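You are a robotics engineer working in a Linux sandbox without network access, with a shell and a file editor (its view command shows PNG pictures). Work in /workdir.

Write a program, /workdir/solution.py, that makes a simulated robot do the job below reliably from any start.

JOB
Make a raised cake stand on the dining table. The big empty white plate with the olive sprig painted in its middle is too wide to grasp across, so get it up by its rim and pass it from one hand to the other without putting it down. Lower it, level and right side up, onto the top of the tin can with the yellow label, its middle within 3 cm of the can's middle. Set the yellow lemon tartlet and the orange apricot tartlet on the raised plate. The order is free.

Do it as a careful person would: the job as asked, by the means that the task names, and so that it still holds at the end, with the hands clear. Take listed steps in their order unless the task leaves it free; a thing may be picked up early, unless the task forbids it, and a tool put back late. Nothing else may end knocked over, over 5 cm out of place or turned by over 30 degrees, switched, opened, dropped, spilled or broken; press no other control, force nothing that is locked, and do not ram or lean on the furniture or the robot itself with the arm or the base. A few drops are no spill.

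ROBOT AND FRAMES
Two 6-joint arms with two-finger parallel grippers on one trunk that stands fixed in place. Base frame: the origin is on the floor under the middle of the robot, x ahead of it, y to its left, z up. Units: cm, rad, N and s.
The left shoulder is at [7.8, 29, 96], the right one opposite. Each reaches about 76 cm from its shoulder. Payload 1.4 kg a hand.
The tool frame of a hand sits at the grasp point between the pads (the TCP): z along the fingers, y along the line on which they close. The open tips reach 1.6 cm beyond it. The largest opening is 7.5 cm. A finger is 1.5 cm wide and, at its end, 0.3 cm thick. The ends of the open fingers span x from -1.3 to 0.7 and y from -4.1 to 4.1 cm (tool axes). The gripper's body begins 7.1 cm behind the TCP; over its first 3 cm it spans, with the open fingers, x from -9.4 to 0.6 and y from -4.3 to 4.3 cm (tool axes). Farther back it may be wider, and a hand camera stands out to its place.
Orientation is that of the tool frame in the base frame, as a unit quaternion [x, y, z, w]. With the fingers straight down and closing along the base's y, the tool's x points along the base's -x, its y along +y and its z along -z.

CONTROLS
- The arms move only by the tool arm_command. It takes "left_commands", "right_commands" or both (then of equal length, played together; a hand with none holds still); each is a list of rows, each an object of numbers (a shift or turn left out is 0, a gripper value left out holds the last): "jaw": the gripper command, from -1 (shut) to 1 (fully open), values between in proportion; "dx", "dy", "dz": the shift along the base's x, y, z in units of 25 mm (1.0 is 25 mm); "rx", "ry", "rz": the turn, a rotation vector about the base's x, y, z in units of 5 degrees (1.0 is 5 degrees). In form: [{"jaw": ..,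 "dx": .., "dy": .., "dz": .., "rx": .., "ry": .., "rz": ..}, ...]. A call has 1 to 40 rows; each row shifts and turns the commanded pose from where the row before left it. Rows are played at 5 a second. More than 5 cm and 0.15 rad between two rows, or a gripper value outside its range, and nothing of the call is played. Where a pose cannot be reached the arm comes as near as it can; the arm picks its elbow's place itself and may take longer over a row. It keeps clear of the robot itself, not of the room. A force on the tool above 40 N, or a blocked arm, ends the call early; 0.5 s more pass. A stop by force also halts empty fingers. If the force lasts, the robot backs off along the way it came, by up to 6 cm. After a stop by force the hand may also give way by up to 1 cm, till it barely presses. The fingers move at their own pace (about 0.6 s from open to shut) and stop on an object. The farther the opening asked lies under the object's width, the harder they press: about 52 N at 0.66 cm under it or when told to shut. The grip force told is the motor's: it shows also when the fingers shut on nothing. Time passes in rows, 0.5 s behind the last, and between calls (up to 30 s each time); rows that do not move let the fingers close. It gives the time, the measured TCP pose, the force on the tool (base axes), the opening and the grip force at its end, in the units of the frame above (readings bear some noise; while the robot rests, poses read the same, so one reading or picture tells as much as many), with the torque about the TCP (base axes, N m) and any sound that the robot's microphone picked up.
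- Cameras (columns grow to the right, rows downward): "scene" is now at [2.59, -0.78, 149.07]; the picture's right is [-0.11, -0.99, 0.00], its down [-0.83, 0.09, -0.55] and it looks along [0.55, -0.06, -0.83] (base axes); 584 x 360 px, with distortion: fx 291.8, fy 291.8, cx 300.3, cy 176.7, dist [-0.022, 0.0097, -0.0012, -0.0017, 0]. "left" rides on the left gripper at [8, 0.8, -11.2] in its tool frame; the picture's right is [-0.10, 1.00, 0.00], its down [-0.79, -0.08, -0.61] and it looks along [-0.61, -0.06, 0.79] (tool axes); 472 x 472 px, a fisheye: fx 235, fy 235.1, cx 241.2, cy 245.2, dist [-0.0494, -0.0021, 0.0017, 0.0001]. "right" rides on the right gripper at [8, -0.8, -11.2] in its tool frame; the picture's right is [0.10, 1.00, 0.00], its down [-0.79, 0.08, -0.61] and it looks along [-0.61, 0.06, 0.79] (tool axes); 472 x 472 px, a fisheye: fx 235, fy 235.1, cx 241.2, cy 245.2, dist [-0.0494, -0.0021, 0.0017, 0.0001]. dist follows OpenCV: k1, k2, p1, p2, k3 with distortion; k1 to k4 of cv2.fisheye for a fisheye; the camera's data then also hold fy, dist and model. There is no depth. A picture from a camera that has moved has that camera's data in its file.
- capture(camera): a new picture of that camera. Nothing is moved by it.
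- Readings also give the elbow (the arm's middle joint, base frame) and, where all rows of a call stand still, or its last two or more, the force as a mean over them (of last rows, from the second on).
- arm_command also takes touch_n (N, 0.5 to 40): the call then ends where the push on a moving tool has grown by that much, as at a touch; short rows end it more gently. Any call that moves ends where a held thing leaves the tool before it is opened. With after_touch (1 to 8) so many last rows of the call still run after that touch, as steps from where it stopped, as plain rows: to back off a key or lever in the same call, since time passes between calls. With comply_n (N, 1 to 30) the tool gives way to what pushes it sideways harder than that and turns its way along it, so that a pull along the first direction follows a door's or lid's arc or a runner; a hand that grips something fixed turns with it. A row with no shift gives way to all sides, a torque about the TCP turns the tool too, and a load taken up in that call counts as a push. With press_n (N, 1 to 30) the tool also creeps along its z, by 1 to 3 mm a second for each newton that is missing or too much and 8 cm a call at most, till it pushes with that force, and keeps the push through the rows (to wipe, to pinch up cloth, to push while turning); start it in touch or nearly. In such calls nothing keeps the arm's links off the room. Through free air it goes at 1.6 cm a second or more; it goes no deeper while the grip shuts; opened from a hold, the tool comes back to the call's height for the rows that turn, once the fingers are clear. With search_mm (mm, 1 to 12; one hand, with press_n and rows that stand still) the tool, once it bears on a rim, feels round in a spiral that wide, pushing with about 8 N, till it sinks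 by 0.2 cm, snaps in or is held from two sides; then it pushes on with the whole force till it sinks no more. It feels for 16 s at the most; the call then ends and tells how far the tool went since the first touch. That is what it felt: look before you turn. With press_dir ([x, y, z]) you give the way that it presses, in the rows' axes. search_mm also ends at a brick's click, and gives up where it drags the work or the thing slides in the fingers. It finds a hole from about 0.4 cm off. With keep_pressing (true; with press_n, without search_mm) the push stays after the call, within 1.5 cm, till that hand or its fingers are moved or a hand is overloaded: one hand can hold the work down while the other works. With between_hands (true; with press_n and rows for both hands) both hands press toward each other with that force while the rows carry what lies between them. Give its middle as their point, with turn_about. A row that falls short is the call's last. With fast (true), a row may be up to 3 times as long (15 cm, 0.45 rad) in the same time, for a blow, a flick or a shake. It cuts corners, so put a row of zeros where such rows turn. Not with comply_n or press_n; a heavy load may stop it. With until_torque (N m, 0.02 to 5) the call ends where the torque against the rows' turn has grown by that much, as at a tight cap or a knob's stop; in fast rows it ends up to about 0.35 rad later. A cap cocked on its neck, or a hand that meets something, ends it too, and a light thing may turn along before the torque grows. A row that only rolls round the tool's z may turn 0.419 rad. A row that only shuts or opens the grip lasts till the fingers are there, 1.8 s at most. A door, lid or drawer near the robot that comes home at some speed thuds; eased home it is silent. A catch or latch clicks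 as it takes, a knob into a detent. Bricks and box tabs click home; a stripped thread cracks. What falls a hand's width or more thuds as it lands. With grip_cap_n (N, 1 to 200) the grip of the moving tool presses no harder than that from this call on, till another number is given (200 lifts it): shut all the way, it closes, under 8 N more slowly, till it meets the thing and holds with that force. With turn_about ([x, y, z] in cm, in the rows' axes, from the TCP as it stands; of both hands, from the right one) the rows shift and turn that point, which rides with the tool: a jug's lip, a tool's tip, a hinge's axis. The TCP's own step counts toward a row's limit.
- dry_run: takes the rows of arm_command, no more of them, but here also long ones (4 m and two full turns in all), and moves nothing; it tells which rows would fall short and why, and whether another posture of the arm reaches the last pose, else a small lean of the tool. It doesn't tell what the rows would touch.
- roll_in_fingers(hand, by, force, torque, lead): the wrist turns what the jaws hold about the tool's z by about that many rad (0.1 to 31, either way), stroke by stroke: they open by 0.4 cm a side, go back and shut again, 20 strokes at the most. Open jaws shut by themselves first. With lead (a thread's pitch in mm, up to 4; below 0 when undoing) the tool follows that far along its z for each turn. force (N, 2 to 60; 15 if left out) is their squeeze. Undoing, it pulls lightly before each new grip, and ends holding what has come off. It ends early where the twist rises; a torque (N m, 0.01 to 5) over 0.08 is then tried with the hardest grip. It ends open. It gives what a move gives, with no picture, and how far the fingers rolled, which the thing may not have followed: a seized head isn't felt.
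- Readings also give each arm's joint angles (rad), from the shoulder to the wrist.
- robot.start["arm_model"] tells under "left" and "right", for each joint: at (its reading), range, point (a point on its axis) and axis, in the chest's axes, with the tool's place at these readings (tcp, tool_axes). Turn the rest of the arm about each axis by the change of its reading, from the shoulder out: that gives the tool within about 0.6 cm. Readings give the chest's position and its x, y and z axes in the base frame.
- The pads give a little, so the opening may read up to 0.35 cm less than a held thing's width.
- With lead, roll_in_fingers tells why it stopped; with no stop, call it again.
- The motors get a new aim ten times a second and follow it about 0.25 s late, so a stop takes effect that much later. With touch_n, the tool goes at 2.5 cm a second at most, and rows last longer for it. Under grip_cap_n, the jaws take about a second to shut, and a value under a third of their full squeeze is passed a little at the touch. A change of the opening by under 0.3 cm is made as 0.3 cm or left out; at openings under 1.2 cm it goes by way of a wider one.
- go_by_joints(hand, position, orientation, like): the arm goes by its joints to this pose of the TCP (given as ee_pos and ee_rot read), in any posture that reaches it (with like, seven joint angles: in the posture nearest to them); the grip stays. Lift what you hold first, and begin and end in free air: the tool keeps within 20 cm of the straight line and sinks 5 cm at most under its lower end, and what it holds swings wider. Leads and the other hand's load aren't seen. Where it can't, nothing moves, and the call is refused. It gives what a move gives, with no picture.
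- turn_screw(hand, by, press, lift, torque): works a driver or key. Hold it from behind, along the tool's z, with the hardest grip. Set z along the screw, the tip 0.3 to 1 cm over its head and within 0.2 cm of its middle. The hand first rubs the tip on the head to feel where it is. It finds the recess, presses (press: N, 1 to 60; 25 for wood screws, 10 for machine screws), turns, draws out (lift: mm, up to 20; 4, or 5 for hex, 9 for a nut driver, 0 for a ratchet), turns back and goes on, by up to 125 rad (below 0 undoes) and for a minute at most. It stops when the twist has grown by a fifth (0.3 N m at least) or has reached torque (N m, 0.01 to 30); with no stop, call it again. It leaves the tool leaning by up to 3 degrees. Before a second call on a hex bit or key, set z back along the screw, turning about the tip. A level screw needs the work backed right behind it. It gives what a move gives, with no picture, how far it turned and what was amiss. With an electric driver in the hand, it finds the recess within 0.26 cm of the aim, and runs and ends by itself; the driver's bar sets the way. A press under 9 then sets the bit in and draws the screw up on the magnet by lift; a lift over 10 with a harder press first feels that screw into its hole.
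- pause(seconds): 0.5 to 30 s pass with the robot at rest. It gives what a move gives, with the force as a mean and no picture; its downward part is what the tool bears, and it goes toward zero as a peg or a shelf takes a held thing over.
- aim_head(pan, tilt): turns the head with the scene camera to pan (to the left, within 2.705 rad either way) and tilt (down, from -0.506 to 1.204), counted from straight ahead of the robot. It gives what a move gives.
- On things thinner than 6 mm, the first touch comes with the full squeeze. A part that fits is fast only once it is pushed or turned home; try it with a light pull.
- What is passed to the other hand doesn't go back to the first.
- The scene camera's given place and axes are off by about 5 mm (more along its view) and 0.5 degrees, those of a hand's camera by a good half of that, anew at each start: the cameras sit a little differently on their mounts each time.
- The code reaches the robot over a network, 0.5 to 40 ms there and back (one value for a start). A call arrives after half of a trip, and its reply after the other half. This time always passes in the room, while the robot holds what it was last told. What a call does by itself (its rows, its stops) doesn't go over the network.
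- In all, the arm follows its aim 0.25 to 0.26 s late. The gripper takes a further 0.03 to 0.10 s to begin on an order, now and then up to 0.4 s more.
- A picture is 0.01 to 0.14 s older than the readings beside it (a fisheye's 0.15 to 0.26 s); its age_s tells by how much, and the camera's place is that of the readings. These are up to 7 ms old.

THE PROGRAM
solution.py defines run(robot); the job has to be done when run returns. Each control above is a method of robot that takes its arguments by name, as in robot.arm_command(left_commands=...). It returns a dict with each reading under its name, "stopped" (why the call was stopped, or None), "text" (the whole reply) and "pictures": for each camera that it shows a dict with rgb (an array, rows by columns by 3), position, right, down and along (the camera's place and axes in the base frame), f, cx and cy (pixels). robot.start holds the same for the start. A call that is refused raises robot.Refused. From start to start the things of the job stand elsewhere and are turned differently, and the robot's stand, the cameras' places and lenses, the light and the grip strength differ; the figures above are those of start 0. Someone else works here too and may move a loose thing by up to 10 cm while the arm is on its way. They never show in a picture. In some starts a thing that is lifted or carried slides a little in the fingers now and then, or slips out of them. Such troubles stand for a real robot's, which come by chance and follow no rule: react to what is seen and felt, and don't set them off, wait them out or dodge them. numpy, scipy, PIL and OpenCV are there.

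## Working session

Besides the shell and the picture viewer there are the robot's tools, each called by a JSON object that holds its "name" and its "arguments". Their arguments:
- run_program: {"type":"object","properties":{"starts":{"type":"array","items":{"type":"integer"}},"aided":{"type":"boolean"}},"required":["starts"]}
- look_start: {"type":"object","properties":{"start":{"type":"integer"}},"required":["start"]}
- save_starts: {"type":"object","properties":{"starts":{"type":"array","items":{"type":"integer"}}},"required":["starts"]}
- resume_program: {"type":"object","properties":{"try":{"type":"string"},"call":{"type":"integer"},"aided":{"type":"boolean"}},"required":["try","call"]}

Start 0 reads:
clock: 0.0
left_ee_pos: [30.16, 14.29, 100.07]
left_ee_rot: [0.0, 1.0, -0.004, 0.001]
left_wrist_force: [-0.1, 0.7, -0.8]
left_ft_torque: [-0.02, 0.01, -0.01]
left_finger_gap: 7.49
left_grip_force: 0.0
left_joint angles: [0.501, 0.204, 0.0, 1.517, 1.415, 1.566, 0.499]
left_elbow: [12.39, 26.49, 121.89]
right_ee_pos: [25.8, -46.54, 99.8]
right_ee_rot: [0.001, 1.0, -0.007, -0.001]
right_wrist_force: [-0.8, -1.2, -0.5]
right_ft_torque: [-0.01, -0.03, 0.0]
right_finger_gap: 7.49
right_grip_force: 0.0
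right_joint angles: [-0.593, 0.075, 0.0, 1.676, 1.384, 1.583, -0.592]
right_elbow: [9.31, -32.2, 122.31]
chest position: [0.0, 0.01, 96.0]
chest axes: [[1.0, 0.0, 0.0], [0.0, 1.0, 0.0], [0.0, 0.0, 1.0]]
head pan, tilt: [-0.106, 0.988]
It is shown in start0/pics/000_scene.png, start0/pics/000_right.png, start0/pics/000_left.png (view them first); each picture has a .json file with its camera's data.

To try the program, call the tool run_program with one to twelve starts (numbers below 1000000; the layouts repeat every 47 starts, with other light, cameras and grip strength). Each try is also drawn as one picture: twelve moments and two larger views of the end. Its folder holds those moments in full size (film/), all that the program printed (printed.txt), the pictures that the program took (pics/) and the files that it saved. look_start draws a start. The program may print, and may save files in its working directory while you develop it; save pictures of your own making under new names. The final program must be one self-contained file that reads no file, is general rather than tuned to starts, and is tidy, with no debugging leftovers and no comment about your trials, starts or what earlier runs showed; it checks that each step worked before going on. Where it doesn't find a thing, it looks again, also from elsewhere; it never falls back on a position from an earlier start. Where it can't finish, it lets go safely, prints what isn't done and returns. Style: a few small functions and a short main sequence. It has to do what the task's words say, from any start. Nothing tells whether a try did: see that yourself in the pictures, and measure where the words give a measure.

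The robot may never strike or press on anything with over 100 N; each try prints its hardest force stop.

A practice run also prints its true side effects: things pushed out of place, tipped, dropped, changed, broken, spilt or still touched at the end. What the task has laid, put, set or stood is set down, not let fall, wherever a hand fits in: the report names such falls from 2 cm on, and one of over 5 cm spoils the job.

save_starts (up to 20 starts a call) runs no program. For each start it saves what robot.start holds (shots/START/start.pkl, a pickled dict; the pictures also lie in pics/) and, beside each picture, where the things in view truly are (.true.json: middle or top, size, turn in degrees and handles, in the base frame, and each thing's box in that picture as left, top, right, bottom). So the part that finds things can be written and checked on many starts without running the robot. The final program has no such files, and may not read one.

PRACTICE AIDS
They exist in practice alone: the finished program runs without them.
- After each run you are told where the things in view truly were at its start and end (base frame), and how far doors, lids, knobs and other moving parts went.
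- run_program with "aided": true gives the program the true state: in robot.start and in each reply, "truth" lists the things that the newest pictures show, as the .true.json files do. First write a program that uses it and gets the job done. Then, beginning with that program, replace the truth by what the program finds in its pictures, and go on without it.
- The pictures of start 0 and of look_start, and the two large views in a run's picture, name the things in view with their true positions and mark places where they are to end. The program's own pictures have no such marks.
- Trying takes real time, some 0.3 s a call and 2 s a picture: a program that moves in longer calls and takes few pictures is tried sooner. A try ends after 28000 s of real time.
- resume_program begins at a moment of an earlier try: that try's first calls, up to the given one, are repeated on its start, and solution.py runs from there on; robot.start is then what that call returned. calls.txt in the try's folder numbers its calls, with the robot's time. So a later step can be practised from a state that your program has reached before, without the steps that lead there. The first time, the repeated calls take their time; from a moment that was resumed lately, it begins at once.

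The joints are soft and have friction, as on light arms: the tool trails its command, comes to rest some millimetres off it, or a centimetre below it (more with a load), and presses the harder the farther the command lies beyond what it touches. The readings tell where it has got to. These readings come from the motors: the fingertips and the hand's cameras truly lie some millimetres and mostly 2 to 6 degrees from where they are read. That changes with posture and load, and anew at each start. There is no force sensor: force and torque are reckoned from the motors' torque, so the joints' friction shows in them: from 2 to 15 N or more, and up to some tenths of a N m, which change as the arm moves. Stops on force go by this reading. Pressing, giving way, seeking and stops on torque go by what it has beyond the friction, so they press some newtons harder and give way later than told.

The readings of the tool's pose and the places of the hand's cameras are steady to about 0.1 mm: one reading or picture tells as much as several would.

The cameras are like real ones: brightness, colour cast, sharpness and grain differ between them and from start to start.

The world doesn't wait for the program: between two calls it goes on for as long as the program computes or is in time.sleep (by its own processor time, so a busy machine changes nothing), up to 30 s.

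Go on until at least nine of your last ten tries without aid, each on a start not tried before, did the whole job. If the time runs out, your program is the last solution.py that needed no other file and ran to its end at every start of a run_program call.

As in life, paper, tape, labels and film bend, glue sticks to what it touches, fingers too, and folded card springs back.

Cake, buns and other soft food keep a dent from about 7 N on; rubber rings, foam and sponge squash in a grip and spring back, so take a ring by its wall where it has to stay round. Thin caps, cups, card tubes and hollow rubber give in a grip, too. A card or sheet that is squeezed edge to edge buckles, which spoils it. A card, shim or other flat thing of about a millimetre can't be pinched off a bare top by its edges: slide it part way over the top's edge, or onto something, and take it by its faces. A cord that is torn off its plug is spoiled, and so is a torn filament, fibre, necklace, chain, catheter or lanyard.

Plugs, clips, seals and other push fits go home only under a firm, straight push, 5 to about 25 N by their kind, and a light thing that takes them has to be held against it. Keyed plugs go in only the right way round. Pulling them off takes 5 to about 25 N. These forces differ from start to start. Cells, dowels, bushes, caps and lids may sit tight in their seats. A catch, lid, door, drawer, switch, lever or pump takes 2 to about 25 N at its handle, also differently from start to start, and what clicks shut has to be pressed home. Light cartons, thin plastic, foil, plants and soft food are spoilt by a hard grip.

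```bash
cd /workdir; ls -laR . | head -50; cat start0/pics/*.json; nproc; free -g; python3 -c "import cv2, scipy, numpy, sys; print(cv2.__version__, scipy.__version__, numpy.__version__, sys.version)"
```

```text
.:
total 16
drwxr-xr-x  4 agent agent 4096 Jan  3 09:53 .
drwxr-xr-x 22 root  root  4096 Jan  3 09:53 ..
drwxr-xr-x  2 agent agent 4096 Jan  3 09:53 pics
drwxr-xr-x  3 agent agent 4096 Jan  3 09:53 start0

./pics:
total 8
drwxr-xr-x 2 agent agent 4096 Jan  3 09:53 .
drwxr-xr-x 4 agent agent 4096 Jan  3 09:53 ..

./start0:
total 12
drwxr-xr-x 3 agent agent 4096 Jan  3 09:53 .
drwxr-xr-x 4 agent agent 4096 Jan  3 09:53 ..
drwxr-xr-x 2 agent agent 4096 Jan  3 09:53 pics

./start0/pics:
total 1028
drwxr-xr-x 2 agent agent   4096 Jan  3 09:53 .
drwxr-xr-x 3 agent agent   4096 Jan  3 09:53 ..
-rw-r--r-- 1 agent agent    272 Jan  1  1970 000_left.json
-rw-r--r-- 1 agent agent 287662 Jan  1  1970 000_left.png
-rw-r--r-- 1 agent agent    275 Jan  1  1970 000_right.json
-rw-r--r-- 1 agent agent 365028 Jan  1  1970 000_right.png
-rw-r--r-- 1 agent agent    274 Jan  1  1970 000_scene.json
-rw-r--r-- 1 agent agent 369711 Jan  1  1970 000_scene.png
{"position": [22.19, 15.19, 111.16], "right": [0.0974, 0.9953, -0.0085], "down": [0.786, -0.0717, 0.614], "along": [0.6104, -0.0665, -0.7893], "f": 235.0, "cx": 241.2, "cy": 245.2, "fy": 235.1, "dist": [-0.0494, -0.0021, 0.0017, 0.0001], "model": "fisheye", "age_s": 0.18}{"position": [17.89, -47.19, 110.98], "right": [-0.0967, 0.9952, -0.0146], "down": [0.7886, 0.0855, 0.6089], "along": [0.6073, 0.0473, -0.7931], "f": 235.0, "cx": 241.2, "cy": 245.2, "fy": 235.1, "dist": [-0.0494, -0.0021, 0.0017, 0.0001], "model": "fisheye", "age_s": 0.173}{"position": [2.59, -0.78, 149.07], "right": [-0.1067, -0.9943, 0.0], "down": [-0.8301, 0.089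, -0.5505], "along": [0.5473, -0.0587, -0.8348], "f": 291.8, "cx": 300.3, "cy": 176.7, "fy": 291.8, "dist": [-0.022, 0.0097, -0.0012, -0.0017, 0], "model": "radial", "age_s": 0.088}2
               total        used        free      shared  buff/cache   available
Mem:               3           0           3           0           0           3
Swap:              0           0           0
4.12.0 1.16.1 2.3.5 3.13.15 (main, Aug  5 2026, 12:25:43) [GCC 15.3.0]
```

View /workdir/start0/pics/000_scene.png

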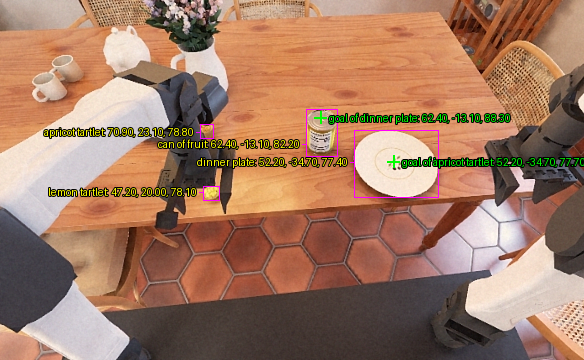

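View /workdir/start0/pics/000_left.png

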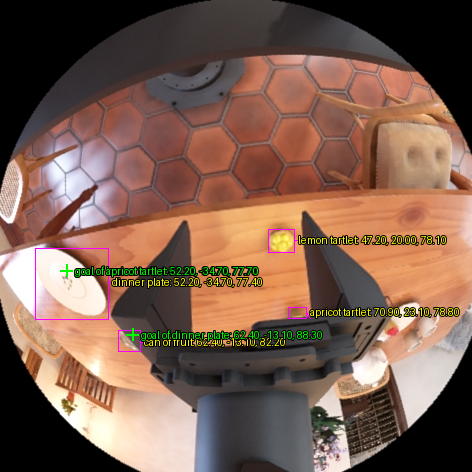

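View /workdir/start0/pics/000_right.png

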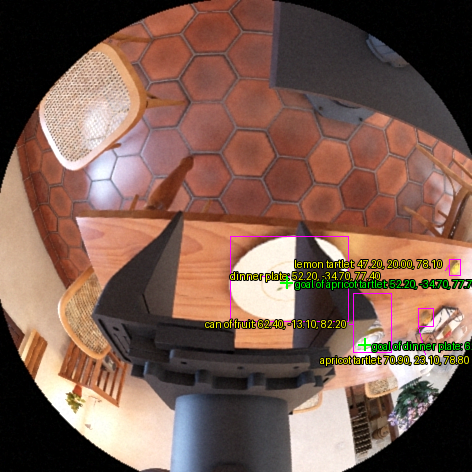

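{"name": "save_starts", "arguments": {"starts": [0,1,2,3,4,5,6,7,8,9,10,11,12,13,14,15,16,17,18,19]}}

```text
shots/0: start.pkl, pics/000_scene.true.json, pics/000_right.true.json, pics/000_left.true.json
shots/1: start.pkl, pics/000_scene.true.json, pics/000_right.true.json, pics/000_left.true.json
shots/2: start.pkl, pics/000_scene.true.json, pics/000_right.true.json, pics/000_left.true.json
shots/3: start.pkl, pics/000_scene.true.json, pics/000_right.true.json, pics/000_left.true.json
shots/4: start.pkl, pics/000_scene.true.json, pics/000_right.true.json, pics/000_left.true.json
shots/5: start.pkl, pics/000_scene.true.json, pics/000_right.true.json, pics/000_left.true.json
shots/6: start.pkl, pics/000_scene.true.json, pics/000_right.true.json, pics/000_left.true.json
shots/7: start.pkl, pics/000_scene.true.json, pics/000_right.true.json, pics/000_left.true.json
shots/8: start.pkl, pics/000_scene.true.json, pics/000_right.true.json, pics/000_left.true.json
shots/9: start.pkl, pics/000_scene.true.json, pics/000_right.true.json, pics/000_left.true.json
shots/10: start.pkl, pics/000_scene.true.json, pics/000_right.true.json, pics/000_left.true.json
shots/11: start.pkl, pics/000_scene.true.json, pics/000_right.true.json, pics/000_left.true.json
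shots/12: start.pkl, pics/000_scene.true.json, pics/000_right.true.json, pics/000_left.true.json
shots/13: start.pkl, pics/000_scene.true.json, pics/000_right.true.json, pics/000_left.true.json
shots/14: start.pkl, pics/000_scene.true.json, pics/000_right.true.json, pics/000_left.true.json
shots/15: start.pkl, pics/000_scene.true.json, pics/000_right.true.json, pics/000_left.true.json
shots/16: start.pkl, pics/000_scene.true.json, pics/000_right.true.json, pics/000_left.true.json
shots/17: start.pkl, pics/000_scene.true.json, pics/000_right.true.json, pics/000_left.true.json
shots/18: start.pkl, pics/000_scene.true.json, pics/000_right.true.json, pics/000_left.true.json
shots/19: start.pkl, pics/000_scene.true.json, pics/000_right.true.json, pics/000_left.true.json
```

```bash
cd /workdir; ls shots/0 shots/0/pics; cat shots/0/pics/000_scene.true.json; echo; python3 -c "
import pickle, numpy as np
s=pickle.load(open('shots/0/start.pkl','rb'))
for k,v in s.items():
    if k=='pictures':
        for c,p in v.items(): print(c,{a:(b if a!='rgb' else b.shape) for a,b in p.items()})
    else: print(k,':',v)
"
```

```text
shots/0:
pics
start.pkl

shots/0/pics:
000_left.json
000_left.png
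000_left.true.json
000_right.json
000_right.png
000_right.true.json
000_scene.json
000_scene.png
000_scene.true.json
{"time_s": 0.0, "things": [{"name": "dinner plate", "centre": [52.2, -34.7, 77.4], "size": [25.0, 23.8, 1.8], "yaw": -82.0, "tilt": 0, "foot_top_z": [76.5, 78.3], "box": [354, 130, 438, 197]}, {"name": "can of fruit", "centre": [62.4, -13.1, 82.2], "size": [8.5, 8.5, 11.5], "yaw": 16.0, "tilt": 0, "foot_top_z": [76.5, 88.0], "box": [306, 109, 337, 156]}, {"name": "lemon tartlet", "centre": [47.2, 20.0, 78.1], "size": [4.6, 4.6, 3.2], "yaw": -136.0, "tilt": 0, "foot_top_z": [76.5, 79.7], "box": [203, 186, 219, 200]}, {"name": "apricot tartlet", "centre": [70.9, 23.1, 78.8], "size": [4.6, 4.6, 4.6], "yaw": -56.0, "tilt": 0, "foot_top_z": [76.5, 81.1], "box": [200, 124, 213, 138]}]}
stopped : None
text : clock: 0.0
left_ee_pos: [30.16, 14.29, 100.07]
left_ee_rot: [0.0, 1.0, -0.004, 0.001]
left_wrist_force: [-0.1, 0.7, -0.8]
left_ft_torque: [-0.02, 0.01, -0.01]
left_finger_gap: 7.49
left_grip_force: 0.0
left_joint angles: [0.501, 0.204, 0.0, 1.517, 1.415, 1.566, 0.499]
left_elbow: [12.39, 26.49, 121.89]
right_ee_pos: [25.8, -46.54, 99.8]
right_ee_rot: [0.001, 1.0, -0.007, -0.001]
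right_wrist_force: [-0.8, -1.2, -0.5]
right_ft_torque: [-0.01, -0.03, 0.0]
right_finger_gap: 7.49
right_grip_force: 0.0
right_joint angles: [-0.593, 0.075, 0.0, 1.676, 1.384, 1.583, -0.592]
right_elbow: [9.31, -32.2, 122.31]
chest position: [0.0, 0.01, 96.0]
chest axes: [[1.0, 0.0, 0.0], [0.0, 1.0, 0.0], [0.0, 0.0, 1.0]]
head pan, tilt: [-0.106, 0.988]
clock : 0.0
left_ee_pos : [30.16, 14.29, 100.07]
left_ee_rot : [0.0, 1.0, -0.004, 0.001]
left_wrist_force : [-0.1, 0.7, -0.8]
left_ft_torque : [-0.02, 0.01, -0.01]
left_finger_gap : 7.49
left_grip_force : 0.0
left_joint angles : [0.501, 0.204, 0.0, 1.517, 1.415, 1.566, 0.499]
left_elbow : [12.39, 26.49, 121.89]
right_ee_pos : [25.8, -46.54, 99.8]
right_ee_rot : [0.001, 1.0, -0.007, -0.001]
right_wrist_force : [-0.8, -1.2, -0.5]
right_ft_torque : [-0.01, -0.03, 0.0]
right_finger_gap : 7.49
right_grip_force : 0.0
right_joint angles : [-0.593, 0.075, 0.0, 1.676, 1.384, 1.583, -0.592]
right_elbow : [9.31, -32.2, 122.31]
chest position : [0.0, 0.01, 96.0]
chest axes : [[1.0, 0.0, 0.0], [0.0, 1.0, 0.0], [0.0, 0.0, 1.0]]
head pan, tilt : [-0.106, 0.988]
scene {'position': array([  2.59,  -0.78, 149.07]), 'right': array([-0.1067, -0.9943,  0.    ]), 'down': array([-0.8301,  0.089 , -0.5505]), 'along': array([ 0.5473, -0.0587, -0.8348]), 'f': 291.8, 'cx': 300.3, 'cy': 176.7, 'fy': 291.8, 'dist': array([-0.022 ,  0.0097, -0.0012, -0.0017,  0.    ]), 'model': 'radial', 'age_s': 0.088, 'rgb': (360, 584, 3)}
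right {'position': array([ 17.89, -47.19, 110.98]), 'right': array([-0.0967,  0.9952, -0.0146]), 'down': array([0.7886, 0.0855, 0.6089]), 'along': array([ 0.6073,  0.0473, -0.7931]), 'f': 235.0, 'cx': 241.2, 'cy': 245.2, 'fy': 235.1, 'dist': array([-0.0494, -0.0021,  0.0017,  0.0001]), 'model': 'fisheye', 'age_s': 0.173, 'rgb': (472, 472, 3)}
left {'position': array([ 22.19,  15.19, 111.16]), 'right': array([ 0.0974,  0.9953, -0.0085]), 'down': array([ 0.786 , -0.0717,  0.614 ]), 'along': array([ 0.6104, -0.0665, -0.7893]), 'f': 235.0, 'cx': 241.2, 'cy': 245.2, 'fy': 235.1, 'dist': array([-0.0494, -0.0021,  0.0017,  0.0001]), 'model': 'fisheye', 'age_s': 0.18, 'rgb': (472, 472, 3)}
arm_model : {'left': {'at': [0.50056, 0.20368, 0.0, 1.51739, 1.41494, 1.56556, 0.50004], 'range': [[-2.58309, 3.01942], [-1.53589, 2.05949], [0.0, 0.0], [0.03491, 3.05433], [-1.53589, 1.53589], [0.03491, 3.10669], [-2.05949, 2.05949]], 'point': [[6.0, 30.0, -4.09], [7.75, 29.04, 0.0], [7.75, 29.04, 0.0], [12.44, 26.47, 25.85], [34.48, 14.42, 28.12], [37.98, 12.5, 20.74], [34.52, 14.37, 17.19]], 'axis': [[0.0, 0.0, -1.0], [0.48, 0.8773, 0.0], [0.0, 0.0, 0.0], [0.48, 0.8773, 0.0], [0.48, 0.8773, 0.0], [0.8773, -0.48, 0.0055], [-0.0023, 0.0072, 1.0]], 'slides': [False, False, False, False, False, False, False], 'tcp': [30.15, 14.28, 4.08], 'tool_axes': [[-1.0, 0.0006, -0.0023], [0.0006, 1.0, -0.0072], [0.0023, -0.0072, -1.0]]}, 'right': {'at': [-0.59289, 0.0754, 0.0, 1.67621, 1.38422, 1.58301, -0.59097], 'range': [[-2.58309, 3.01942], [-1.53589, 2.05949], [0.0, 0.0], [0.03491, 3.05433], [-1.53589, 1.53589], [0.03491, 3.10669], [-2.05949, 2.05949]], 'point': [[6.0, -30.0, -4.09], [7.66, -31.12, 0.0], [7.66, -31.12, 0.0], [9.31, -32.23, 26.32], [30.19, -46.29, 27.82], [33.5, -48.53, 20.44], [30.22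, -46.37, 16.89]], 'axis': [[0.0, 0.0, 1.0], [0.5587, 0.8294, 0.0], [0.0, 0.0, 0.0], [0.5587, 0.8294, 0.0], [0.5587, 0.8294, 0.0], [-0.8294, 0.5587, -0.0058], [-0.0021, -0.0134, -0.9999]], 'slides': [False, False, False, False, False, False, False], 'tcp': [25.79, -46.54, 3.8], 'tool_axes': [[-1.0, 0.0018, 0.0021], [0.0018, 0.9999, -0.0134], [-0.0021, -0.0134, -0.9999]]}}
```

{"name": "save_starts", "arguments": {"starts": [20,21,22,23,24,25,26,27,28,29]}}

```text
shots/20: start.pkl, pics/000_scene.true.json, pics/000_right.true.json, pics/000_left.true.json
shots/21: start.pkl, pics/000_scene.true.json, pics/000_right.true.json, pics/000_left.true.json
shots/22: start.pkl, pics/000_scene.true.json, pics/000_right.true.json, pics/000_left.true.json
shots/23: start.pkl, pics/000_scene.true.json, pics/000_right.true.json, pics/000_left.true.json
shots/24: start.pkl, pics/000_scene.true.json, pics/000_right.true.json, pics/000_left.true.json
shots/25: start.pkl, pics/000_scene.true.json, pics/000_right.true.json, pics/000_left.true.json
shots/26: start.pkl, pics/000_scene.true.json, pics/000_right.true.json, pics/000_left.true.json
shots/27: start.pkl, pics/000_scene.true.json, pics/000_right.true.json, pics/000_left.true.json
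shots/28: start.pkl, pics/000_scene.true.json, pics/000_right.true.json, pics/000_left.true.json
shots/29: start.pkl, pics/000_scene.true.json, pics/000_right.true.json, pics/000_left.true.json
```

```bash
cd /workdir; mkdir -p dev; cat > dev/summ.py <<'E'
import json, pickle, numpy as np, glob, cv2
for i in range(30):
    s=pickle.load(open(f'shots/{i}/start.pkl','rb'))
    th={}
    for c in ['scene','left','right']:
        for t in json.load(open(f'shots/{i}/pics/000_{c}.true.json'))['things']:
            th.setdefault(t['name'],t)
    print(i, 'L',s['left_ee_pos'],'R',s['right_ee_pos'],s['chest position'], s['head pan, tilt'])
    for n,t in th.items(): print('     ',n,t['centre'],t['size'],t['yaw'],t['foot_top_z'])
for k in range(5):
    ims=[pickle.load(open(f'shots/{i}/start.pkl','rb'))['pictures']['scene']['rgb'] for i in range(6*k,6*k+6)]
    m=np.vstack([np.hstack(ims[2*j:2*j+2]) for j in range(3)])
    cv2.imwrite(f'dev/m{k}.png',m[...,::-1])
E
python3 dev/summ.py
```

```text
0 L [30.16, 14.29, 100.07] R [25.8, -46.54, 99.8] [0.0, 0.01, 96.0] [-0.106, 0.988]
      dinner plate [52.2, -34.7, 77.4] [25.0, 23.8, 1.8] -82.0 [76.5, 78.3]
      can of fruit [62.4, -13.1, 82.2] [8.5, 8.5, 11.5] 16.0 [76.5, 88.0]
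      lemon tartlet [47.2, 20.0, 78.1] [4.6, 4.6, 3.2] -136.0 [76.5, 79.7]
      apricot tartlet [70.9, 23.1, 78.8] [4.6, 4.6, 4.6] -56.0 [76.5, 81.1]
1 L [26.15, 7.46, 100.04] R [24.99, -48.02, 103.05] [0.01, 0.02, 96.01] [-0.225, 0.997]
      dinner plate [53.4, -36.4, 77.4] [25.0, 23.8, 1.8] -7.0 [76.5, 78.3]
      can of fruit [74.0, 1.9, 82.2] [8.5, 8.5, 11.5] 41.0 [76.5, 88.0]
      lemon tartlet [53.4, -3.2, 78.1] [4.6, 4.6, 3.2] 130.0 [76.5, 79.7]
      apricot tartlet [59.8, 18.6, 78.8] [4.6, 4.6, 4.6] 121.0 [76.5, 81.1]
2 L [30.38, 13.61, 100.12] R [25.18, -47.77, 99.85] [-0.01, -0.01, 95.99] [-0.412, 0.817]
      dinner plate [54.5, -32.6, 77.4] [25.0, 23.8, 1.8] 150.0 [76.5, 78.3]
      can of fruit [64.5, -7.2, 82.2] [8.5, 8.5, 11.5] -56.0 [76.5, 88.0]
      lemon tartlet [48.9, 5.2, 78.1] [4.6, 4.6, 3.2] -108.0 [76.5, 79.7]
      apricot tartlet [71.3, 18.5, 78.8] [4.6, 4.6, 4.6] -79.0 [76.5, 81.1]
3 L [26.0, 8.16, 100.2] R [26.16, -46.68, 100.21] [-0.01, 0.01, 96.01] [-0.435, 1.051]
      dinner plate [53.9, -34.8, 77.4] [25.0, 23.8, 1.8] 21.0 [76.5, 78.3]
      can of fruit [76.2, 4.2, 82.2] [8.5, 8.5, 11.5] 69.0 [76.5, 88.0]
      lemon tartlet [62.3, 8.6, 78.1] [4.6, 4.6, 3.2] 84.0 [76.5, 79.7]
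      apricot tartlet [70.7, 19.4, 78.8] [4.6, 4.6, 4.6] 123.0 [76.5, 81.1]
4 L [28.96, 16.33, 100.02] R [27.27, -44.89, 99.74] [-0.0, 0.01, 95.99] [-0.061, 1.014]
      dinner plate [45.5, -30.9, 77.4] [25.0, 23.8, 1.8] 106.0 [76.5, 78.3]
      can of fruit [66.9, 8.1, 82.2] [8.5, 8.5, 11.5] 65.0 [76.5, 88.0]
      lemon tartlet [45.8, 20.9, 78.1] [4.6, 4.6, 3.2] -80.0 [76.5, 79.7]
      apricot tartlet [56.6, 15.4, 78.8] [4.6, 4.6, 4.6] -53.0 [76.5, 81.1]
5 L [32.3, 22.88, 100.04] R [28.29, -44.02, 99.87] [-0.02, -0.0, 96.01] [-0.007, 0.963]
      dinner plate [54.3, -29.2, 77.4] [25.0, 23.8, 1.8] 113.0 [76.5, 78.3]
      can of fruit [56.7, 6.5, 82.2] [8.5, 8.5, 11.5] -158.0 [76.5, 88.0]
      lemon tartlet [48.4, 24.1, 78.1] [4.6, 4.6, 3.2] -100.0 [76.5, 79.7]
      apricot tartlet [56.5, 24.8, 78.8] [4.6, 4.6, 4.6] 5.0 [76.5, 81.1]
6 L [28.94, 16.43, 100.05] R [28.42, -43.2, 99.79] [-0.01, -0.0, 96.0] [0.433, 1.038]
      dinner plate [62.3, -15.7, 77.4] [25.0, 23.8, 1.8] 53.0 [76.5, 78.3]
      can of fruit [71.0, 10.1, 82.2] [8.5, 8.5, 11.5] -70.0 [76.5, 88.0]
      lemon tartlet [40.4, 11.3, 78.1] [4.6, 4.6, 3.2] 85.0 [76.5, 79.7]
      apricot tartlet [45.0, 26.5, 78.8] [4.6, 4.6, 4.6] 27.0 [76.5, 81.1]
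      wire napkin holder [34.3, 54.8, 81.1] [18.6, 18.6, 9.2] -149.0 [76.5, 85.7]Traceback (most recent call last):
  File "/workdir/dev/summ.py", line 9, in <module>
    for n,t in th.items(): print('     ',n,t['centre'],t['size'],t['yaw'],t['foot_top_z'])
                                                       ~^^^^^^^^
KeyError: 'size'
```

```bash
cd /workdir; sed -i "s/print('     ',n,t\['centre'\],t\['size'\],t\['yaw'\],t\['foot_top_z'\])/print('     ',n,*[t.get(k) for k in ['centre','size','yaw','foot_top_z']], '' if 'size' in t else t)/" dev/summ.py; python3 dev/summ.py | tail -n +31
```

```text
6 L [28.94, 16.43, 100.05] R [28.42, -43.2, 99.79] [-0.01, -0.0, 96.0] [0.433, 1.038]
      dinner plate [62.3, -15.7, 77.4] [25.0, 23.8, 1.8] 53.0 [76.5, 78.3] 
      can of fruit [71.0, 10.1, 82.2] [8.5, 8.5, 11.5] -70.0 [76.5, 88.0] 
      lemon tartlet [40.4, 11.3, 78.1] [4.6, 4.6, 3.2] 85.0 [76.5, 79.7] 
      apricot tartlet [45.0, 26.5, 78.8] [4.6, 4.6, 4.6] 27.0 [76.5, 81.1] 
      wire napkin holder [34.3, 54.8, 81.1] [18.6, 18.6, 9.2] -149.0 [76.5, 85.7] 
      white napkin [34.3, 54.8, 77.8] None None None {'name': 'white napkin', 'centre': [34.3, 54.8, 77.8], 'corners': [[44.4, 52.2, 77.7], [37.0, 65.3, 77.7], [24.0, 57.1, 78.0], [31.7, 44.4, 77.7]], 'top_z': 78.5, 'own_corners': [[37.0, 65.3, 77.7], [36.4, 65.0, 77.8], [36.8, 64.7, 77.9], [37.0, 64.6, 78.0]], 'lies_open': 0.27, 'box': [170, 124, 213, 170]}
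7 L [29.62, 15.26, 100.04] R [27.13, -44.92, 99.89] [0.01, 0.01, 96.0] [-0.333, 0.997]
      dinner plate [54.1, -23.9, 77.4] [25.0, 23.8, 1.8] 87.0 [76.5, 78.3] 
      can of fruit [74.9, -4.2, 82.2] [8.5, 8.5, 11.5] -173.0 [76.5, 88.0] 
      lemon tartlet [54.9, 26.6, 78.1] [4.6, 4.6, 3.2] 5.0 [76.5, 79.7] 
      apricot tartlet [70.8, 17.3, 78.8] [4.6, 4.6, 4.6] -46.0 [76.5, 81.1] 
8 L [26.24, 7.67, 100.05] R [25.91, -46.95, 99.91] [0.01, -0.02, 96.0] [-0.279, 0.806]
      dinner plate [53.0, -37.2, 77.4] [25.0, 23.8, 1.8] 78.0 [76.5, 78.3] 
      can of fruit [59.4, -7.2, 82.2] [8.5, 8.5, 11.5] -124.0 [76.5, 88.0] 
      lemon tartlet [59.8, 20.3, 78.1] [4.6, 4.6, 3.2] 28.0 [76.5, 79.7] 
      apricot tartlet [68.3, 17.5, 78.8] [4.6, 4.6, 4.6] -19.0 [76.5, 81.1] 
9 L [26.18, 7.34, 100.06] R [23.4, -49.84, 100.05] [-0.0, -0.01, 96.01] [-0.492, 0.845]
      dinner plate [52.8, -37.1, 77.4] [25.0, 23.8, 1.8] 176.0 [76.5, 78.3] 
      can of fruit [60.0, -15.5, 82.2] [8.5, 8.5, 11.5] 46.0 [76.5, 88.0] 
      lemon tartlet [63.6, 1.5, 78.1] [4.6, 4.6, 3.2] 36.0 [76.5, 79.7] 
      apricot tartlet [62.5, 10.7, 78.8] [4.6, 4.6, 4.6] 143.0 [76.5, 81.1] 
10 L [32.88, 21.93, 100.04] R [28.62, -42.7, 99.7] [0.01, -0.0, 96.02] [-0.318, 1.072]
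      dinner plate [61.9, -16.9, 77.4] [25.0, 23.8, 1.8] -103.0 [76.5, 78.3] 
      can of fruit [59.2, 12.3, 82.2] [8.5, 8.5, 11.5] -96.0 [76.5, 88.0] 
      lemon tartlet [59.5, 26.1, 78.1] [4.6, 4.6, 3.2] 89.0 [76.5, 79.7] 
      apricot tartlet [71.7, 21.2, 78.8] [4.6, 4.6, 4.6] 49.0 [76.5, 81.1] 
11 L [30.99, 12.62, 100.02] R [26.83, -45.21, 99.77] [0.01, 0.0, 95.99] [0.101, 0.946]
      dinner plate [53.5, -24.1, 77.4] [25.0, 23.8, 1.8] -85.0 [76.5, 78.3] 
      can of fruit [75.7, 4.0, 82.2] [8.5, 8.5, 11.5] 128.0 [76.5, 88.0] 
      lemon tartlet [53.5, 26.0, 78.1] [4.6, 4.6, 3.2] 88.0 [76.5, 79.7] 
      apricot tartlet [64.1, 5.4, 78.8] [4.6, 4.6, 4.6] 95.0 [76.5, 81.1] 
12 L [25.59, 9.36, 100.04] R [24.72, -48.24, 99.94] [-0.01, -0.0, 95.99] [-0.278, 0.763]
      dinner plate [53.7, -33.1, 77.4] [25.0, 23.8, 1.8] 164.0 [76.5, 78.3] 
      can of fruit [79.5, -12.0, 82.2] [8.5, 8.5, 11.5] -172.0 [76.5, 88.0] 
      lemon tartlet [49.6, 11.7, 78.1] [4.6, 4.6, 3.2] 35.0 [76.5, 79.7] 
      apricot tartlet [71.5, 9.8, 78.8] [4.6, 4.6, 4.6] 26.0 [76.5, 81.1] 
13 L [26.15, 7.57, 100.09] R [23.04, -49.59, 99.85] [-0.0, -0.01, 96.0] [-0.473, 0.888]
      dinner plate [58.1, -44.4, 77.4] [25.0, 23.8, 1.8] 82.0 [76.5, 78.3] 
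      can of fruit [61.3, -13.5, 82.2] [8.5, 8.5, 11.5] -25.0 [76.5, 88.0] 
      lemon tartlet [47.7, 5.4, 78.1] [4.6, 4.6, 3.2] -37.0 [76.5, 79.7] 
      apricot tartlet [58.2, 11.9, 78.8] [4.6, 4.6, 4.6] -166.0 [76.5, 81.1] 
14 L [26.47, 6.49, 100.12] R [24.95, -47.97, 99.87] [-0.01, 0.0, 96.0] [-0.372, 1.045]
      dinner plate [62.7, -37.8, 77.4] [25.0, 23.8, 1.8] 171.0 [76.5, 78.3] 
      can of fruit [72.5, -12.1, 82.2] [8.5, 8.5, 11.5] -53.0 [76.5, 88.0] 
      lemon tartlet [51.4, 5.4, 78.1] [4.6, 4.6, 3.2] 80.0 [76.5, 79.7] 
      apricot tartlet [72.4, 23.6, 78.8] [4.6, 4.6, 4.6] -107.0 [76.5, 81.1] 
15 L [28.97, 16.8, 100.01] R [27.0, -45.19, 99.69] [-0.01, 0.01, 96.0] [-0.367, 1.096]
      dinner plate [53.8, -31.4, 77.4] [25.0, 23.8, 1.8] -166.0 [76.5, 78.3] 
      can of fruit [55.1, 0.8, 82.2] [8.5, 8.5, 11.5] 89.0 [76.5, 88.0] 
      lemon tartlet [58.5, 25.1, 78.1] [4.6, 4.6, 3.2] 32.0 [76.5, 79.7] 
      apricot tartlet [73.0, 17.8, 78.8] [4.6, 4.6, 4.6] -93.0 [76.5, 81.1] 
16 L [25.69, 9.4, 102.74] R [26.45, -45.69, 99.93] [0.01, 0.01, 96.0] [0.01, 1.04]
      dinner plate [59.9, -28.6, 77.4] [25.0, 23.8, 1.8] 1.0 [76.5, 78.3] 
      can of fruit [68.8, -1.7, 82.2] [8.5, 8.5, 11.5] 117.0 [76.5, 88.0] 
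      lemon tartlet [55.2, 23.8, 78.1] [4.6, 4.6, 3.2] -155.0 [76.5, 79.7] 
      apricot tartlet [71.0, 12.2, 78.8] [4.6, 4.6, 4.6] 38.0 [76.5, 81.1] 
17 L [29.78, 15.15, 100.05] R [26.14, -46.08, 99.69] [0.0, -0.02, 96.01] [-0.25, 0.805]
      dinner plate [52.8, -37.1, 77.4] [25.0, 23.8, 1.8] -102.0 [76.5, 78.3] 
      can of fruit [77.0, -10.3, 82.2] [8.5, 8.5, 11.5] 65.0 [76.5, 88.0] 
      lemon tartlet [50.0, 24.0, 78.1] [4.6, 4.6, 3.2] 70.0 [76.5, 79.7] 
      apricot tartlet [62.4, 24.4, 78.8] [4.6, 4.6, 4.6] -85.0 [76.5, 81.1] 
18 L [24.31, 12.19, 103.16] R [25.97, -46.71, 99.89] [0.03, 0.0, 95.98] [-0.229, 1.087]
      dinner plate [60.5, -32.7, 77.4] [25.0, 23.8, 1.8] 30.0 [76.5, 78.3] 
      can of fruit [66.2, 2.0, 82.2] [8.5, 8.5, 11.5] -41.0 [76.5, 88.0] 
      lemon tartlet [52.2, 5.3, 78.1] [4.6, 4.6, 3.2] -54.0 [76.5, 79.7] 
      apricot tartlet [72.1, 21.1, 78.8] [4.6, 4.6, 4.6] -107.0 [76.5, 81.1] 
19 L [28.85, 16.65, 99.99] R [25.7, -9.34, 100.03] [-0.01, 0.01, 96.0] [0.136, 1.112]
      dinner plate [32.1, -1.4, 77.4] [25.0, 23.8, 1.8] 59.0 [76.5, 78.3] 
      can of fruit [63.0, 1.6, 82.2] [8.5, 8.5, 11.5] 33.0 [76.5, 88.0] 
      lemon tartlet [54.3, 13.4, 78.1] [4.6, 4.6, 3.2] -143.0 [76.5, 79.7] 
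      apricot tartlet [73.1, 9.1, 78.8] [4.6, 4.6, 4.6] -130.0 [76.5, 81.1] 
20 L [29.93, 14.93, 100.02] R [27.06, -45.14, 103.02] [-0.02, -0.01, 95.99] [-0.279, 0.948]
      dinner plate [54.5, -25.8, 77.4] [25.0, 23.8, 1.8] 119.0 [76.5, 78.3] 
      can of fruit [54.5, 0.8, 82.2] [8.5, 8.5, 11.5] -144.0 [76.5, 88.0] 
      lemon tartlet [60.3, 22.1, 78.1] [4.6, 4.6, 3.2] 114.0 [76.5, 79.7] 
      apricot tartlet [73.9, 15.8, 78.8] [4.6, 4.6, 4.6] 140.0 [76.5, 81.1] 
21 L [30.63, 12.9, 100.1] R [24.66, -48.4, 99.89] [0.01, 0.01, 96.0] [-0.215, 0.969]
      dinner plate [57.9, -34.8, 77.4] [25.0, 23.8, 1.8] -82.0 [76.5, 78.3] 
      can of fruit [71.9, -8.5, 82.2] [8.5, 8.5, 11.5] 135.0 [76.5, 88.0] 
      lemon tartlet [47.6, 7.1, 78.1] [4.6, 4.6, 3.2] -122.0 [76.5, 79.7] 
      apricot tartlet [68.1, 11.0, 78.8] [4.6, 4.6, 4.6] 139.0 [76.5, 81.1] 
22 L [30.9, 12.06, 100.07] R [26.94, -45.75, 99.82] [-0.02, -0.0, 96.0] [-0.328, 1.049]
      dinner plate [49.7, -36.0, 77.4] [25.0, 23.8, 1.8] -136.0 [76.5, 78.3] 
      can of fruit [67.6, -1.4, 82.2] [8.5, 8.5, 11.5] 166.0 [76.5, 88.0] 
      lemon tartlet [62.0, 15.7, 78.1] [4.6, 4.6, 3.2] 117.0 [76.5, 79.7] 
      apricot tartlet [49.7, 30.3, 78.8] [4.6, 4.6, 4.6] -70.0 [76.5, 81.1] 
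23 L [30.83, 12.55, 100.06] R [26.47, -46.35, 100.23] [-0.01, -0.0, 96.01] [-0.335, 0.976]
      dinner plate [52.6, -32.8, 77.4] [25.0, 23.8, 1.8] 68.0 [76.5, 78.3] 
      can of fruit [59.3, 1.1, 82.2] [8.5, 8.5, 11.5] 62.0 [76.5, 88.0] 
      lemon tartlet [47.6, 6.2, 78.1] [4.6, 4.6, 3.2] -50.0 [76.5, 79.7] 
      apricot tartlet [68.5, 26.9, 78.8] [4.6, 4.6, 4.6] 98.0 [76.5, 81.1] 
24 L [31.87, 23.33, 100.0] R [28.25, -43.51, 99.71] [-0.0, -0.01, 96.0] [0.075, 0.771]
      dinner plate [55.1, -26.2, 77.4] [25.0, 23.8, 1.8] -38.0 [76.5, 78.3] 
      can of fruit [80.2, 6.8, 82.2] [8.5, 8.5, 11.5] 160.0 [76.5, 88.0] 
      lemon tartlet [57.9, 22.4, 78.1] [4.6, 4.6, 3.2] 60.0 [76.5, 79.7] 
      apricot tartlet [63.9, 31.1, 78.8] [4.6, 4.6, 4.6] -136.0 [76.5, 81.1] 
25 L [26.0, 7.53, 100.06] R [25.57, -47.36, 99.87] [-0.01, -0.01, 96.0] [-0.436, 1.054]
      dinner plate [54.4, -32.2, 77.4] [25.0, 23.8, 1.8] -154.0 [76.5, 78.3] 
      can of fruit [57.5, -4.1, 82.2] [8.5, 8.5, 11.5] -54.0 [76.5, 88.0] 
      lemon tartlet [51.7, 10.5, 78.1] [4.6, 4.6, 3.2] 136.0 [76.5, 79.7] 
      apricot tartlet [68.9, 14.8, 78.8] [4.6, 4.6, 4.6] 82.0 [76.5, 81.1] 
26 L [26.46, 6.26, 100.08] R [24.93, -47.88, 99.85] [-0.02, 0.01, 95.98] [-0.286, 1.025]
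      dinner plate [55.2, -25.2, 77.4] [25.0, 23.8, 1.8] 60.0 [76.5, 78.3] 
      can of fruit [73.0, -15.5, 82.2] [8.5, 8.5, 11.5] 34.0 [76.5, 88.0] 
      lemon tartlet [50.3, 3.3, 78.1] [4.6, 4.6, 3.2] 99.0 [76.5, 79.7] 
      apricot tartlet [63.4, 18.1, 78.8] [4.6, 4.6, 4.6] 24.0 [76.5, 81.1] 
27 L [25.68, 8.63, 100.06] R [26.48, -46.07, 99.94] [-0.01, -0.0, 95.99] [-0.042, 1.04]
      dinner plate [56.8, -39.4, 77.4] [25.0, 23.8, 1.8] 2.0 [76.5, 78.3] 
      can of fruit [59.6, 6.2, 82.2] [8.5, 8.5, 11.5] 78.0 [76.5, 88.0] 
      lemon tartlet [59.6, 23.0, 78.1] [4.6, 4.6, 3.2] 159.0 [76.5, 79.7] 
      apricot tartlet [80.4, 11.7, 78.8] [4.6, 4.6, 4.6] 74.0 [76.5, 81.1] 
28 L [26.99, 4.45, 100.07] R [23.39, -49.35, 99.87] [-0.01, -0.0, 96.01] [-0.227, 0.949]
      dinner plate [54.6, -41.1, 77.4] [25.0, 23.8, 1.8] -52.0 [76.5, 78.3] 
      can of fruit [75.4, -14.9, 82.2] [8.5, 8.5, 11.5] -79.0 [76.5, 88.0] 
      lemon tartlet [49.1, 3.4, 78.1] [4.6, 4.6, 3.2] -107.0 [76.5, 79.7] 
      apricot tartlet [75.8, 11.1, 78.8] [4.6, 4.6, 4.6] 51.0 [76.5, 81.1] 
29 L [29.24, 15.92, 100.06] R [27.1, -45.02, 99.77] [0.02, 0.0, 96.01] [0.072, 0.883]
      dinner plate [59.7, -23.2, 77.4] [25.0, 23.8, 1.8] -47.0 [76.5, 78.3] 
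      can of fruit [56.0, 2.3, 82.2] [8.5, 8.5, 11.5] 91.0 [76.5, 88.0] 
      lemon tartlet [65.7, 6.7, 78.1] [4.6, 4.6, 3.2] 128.0 [76.5, 79.7] 
      apricot tartlet [58.9, 28.2, 78.8] [4.6, 4.6, 4.6] -91.0 [76.5, 81.1] 
```

View /workdir/dev/m0.png

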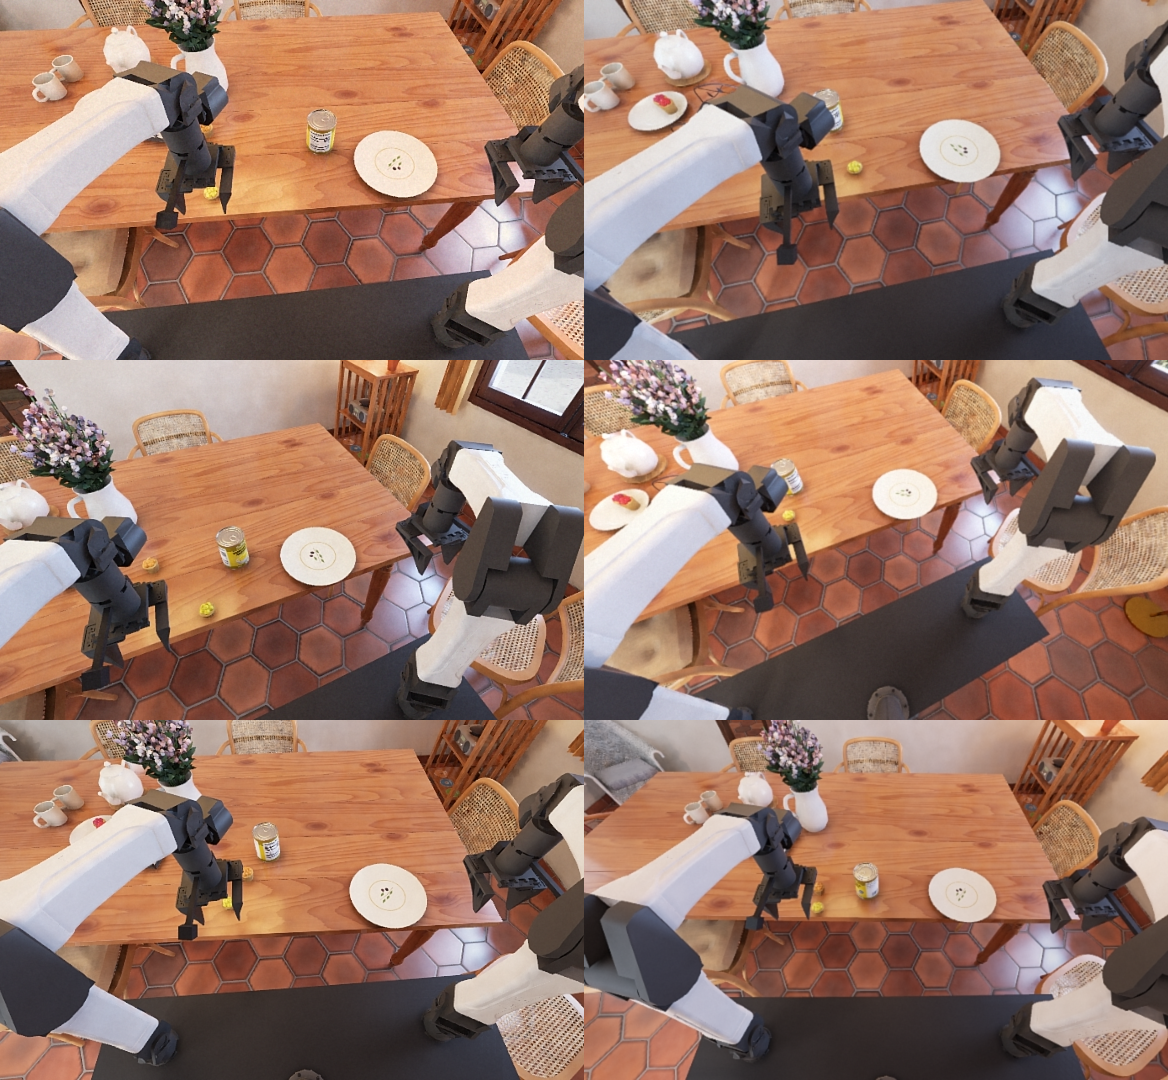

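View /workdir/dev/m1.png

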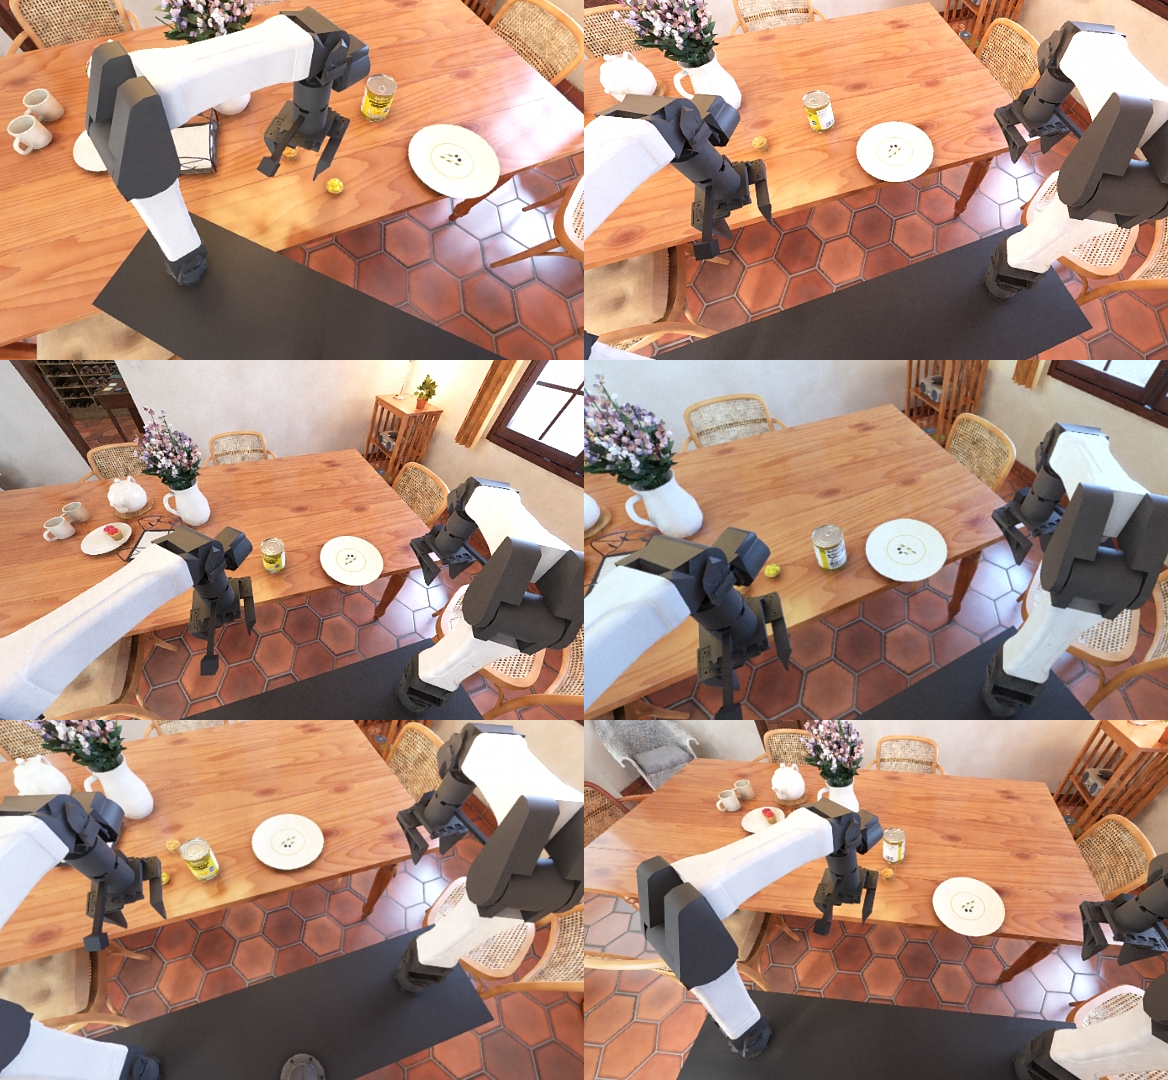

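View /workdir/dev/m3.png

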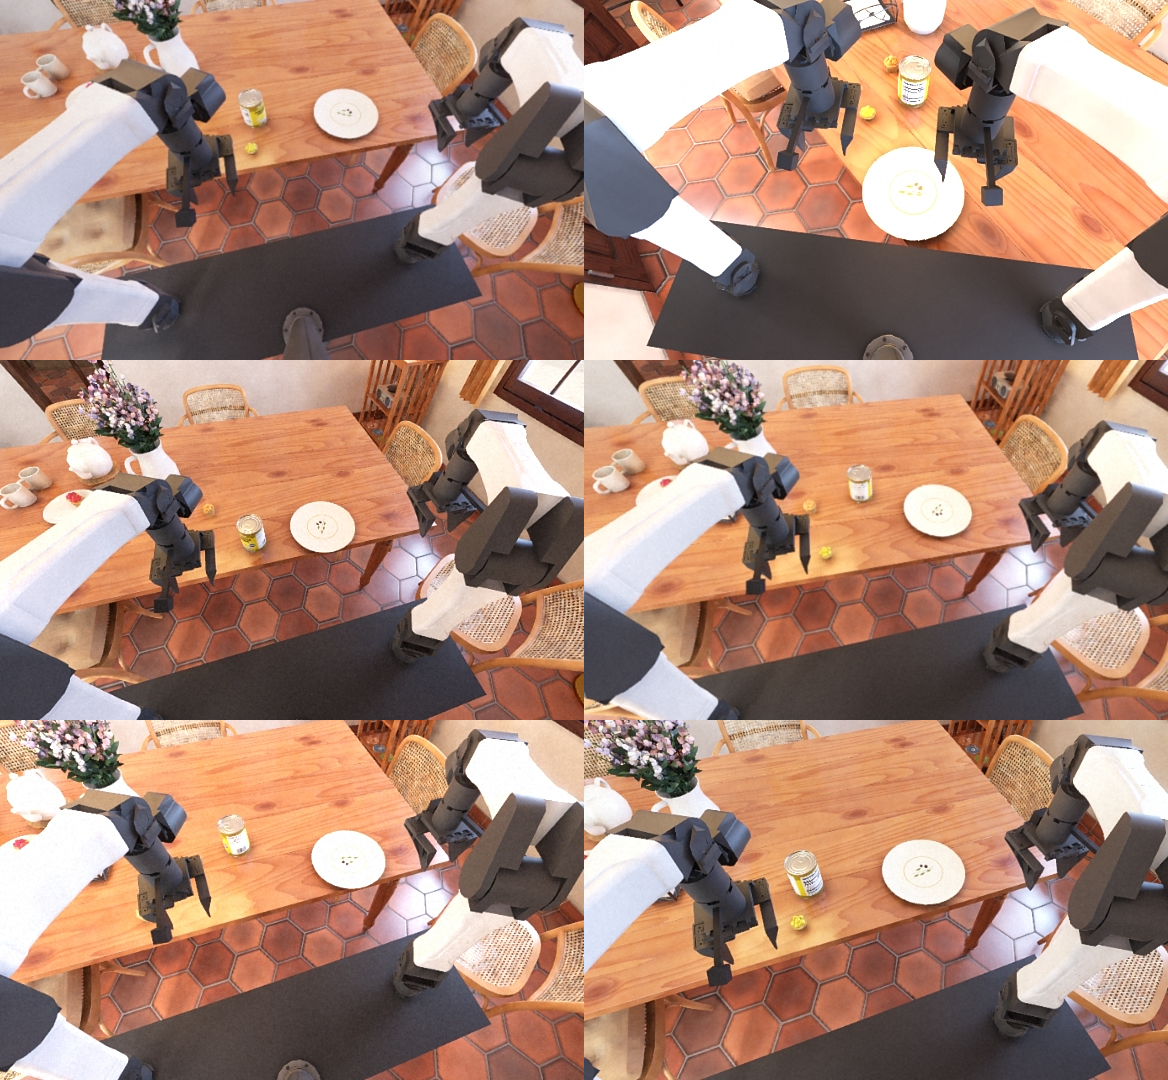

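{"name": "save_starts", "arguments": {"starts": [30,31,32,33,34,35,36,37,38,39,40,41,42,43,44,45,46]}}

```text
shots/30: start.pkl, pics/000_scene.true.json, pics/000_right.true.json, pics/000_left.true.json
shots/31: start.pkl, pics/000_scene.true.json, pics/000_right.true.json, pics/000_left.true.json
shots/32: start.pkl, pics/000_scene.true.json, pics/000_right.true.json, pics/000_left.true.json
shots/33: start.pkl, pics/000_scene.true.json, pics/000_right.true.json, pics/000_left.true.json
shots/34: start.pkl, pics/000_scene.true.json, pics/000_right.true.json, pics/000_left.true.json
shots/35: start.pkl, pics/000_scene.true.json, pics/000_right.true.json, pics/000_left.true.json
shots/36: start.pkl, pics/000_scene.true.json, pics/000_right.true.json, pics/000_left.true.json
shots/37: start.pkl, pics/000_scene.true.json, pics/000_right.true.json, pics/000_left.true.json
shots/38: start.pkl, pics/000_scene.true.json, pics/000_right.true.json, pics/000_left.true.json
shots/39: start.pkl, pics/000_scene.true.json, pics/000_right.true.json, pics/000_left.true.json
shots/40: start.pkl, pics/000_scene.true.json, pics/000_right.true.json, pics/000_left.true.json
shots/41: start.pkl, pics/000_scene.true.json, pics/000_right.true.json, pics/000_left.true.json
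shots/42: start.pkl, pics/000_scene.true.json, pics/000_right.true.json, pics/000_left.true.json
shots/43: start.pkl, pics/000_scene.true.json, pics/000_right.true.json, pics/000_left.true.json
shots/44: start.pkl, pics/000_scene.true.json, pics/000_right.true.json, pics/000_left.true.json
shots/45: start.pkl, pics/000_scene.true.json, pics/000_right.true.json, pics/000_left.true.json
shots/46: start.pkl, pics/000_scene.true.json, pics/000_right.true.json, pics/000_left.true.json
```

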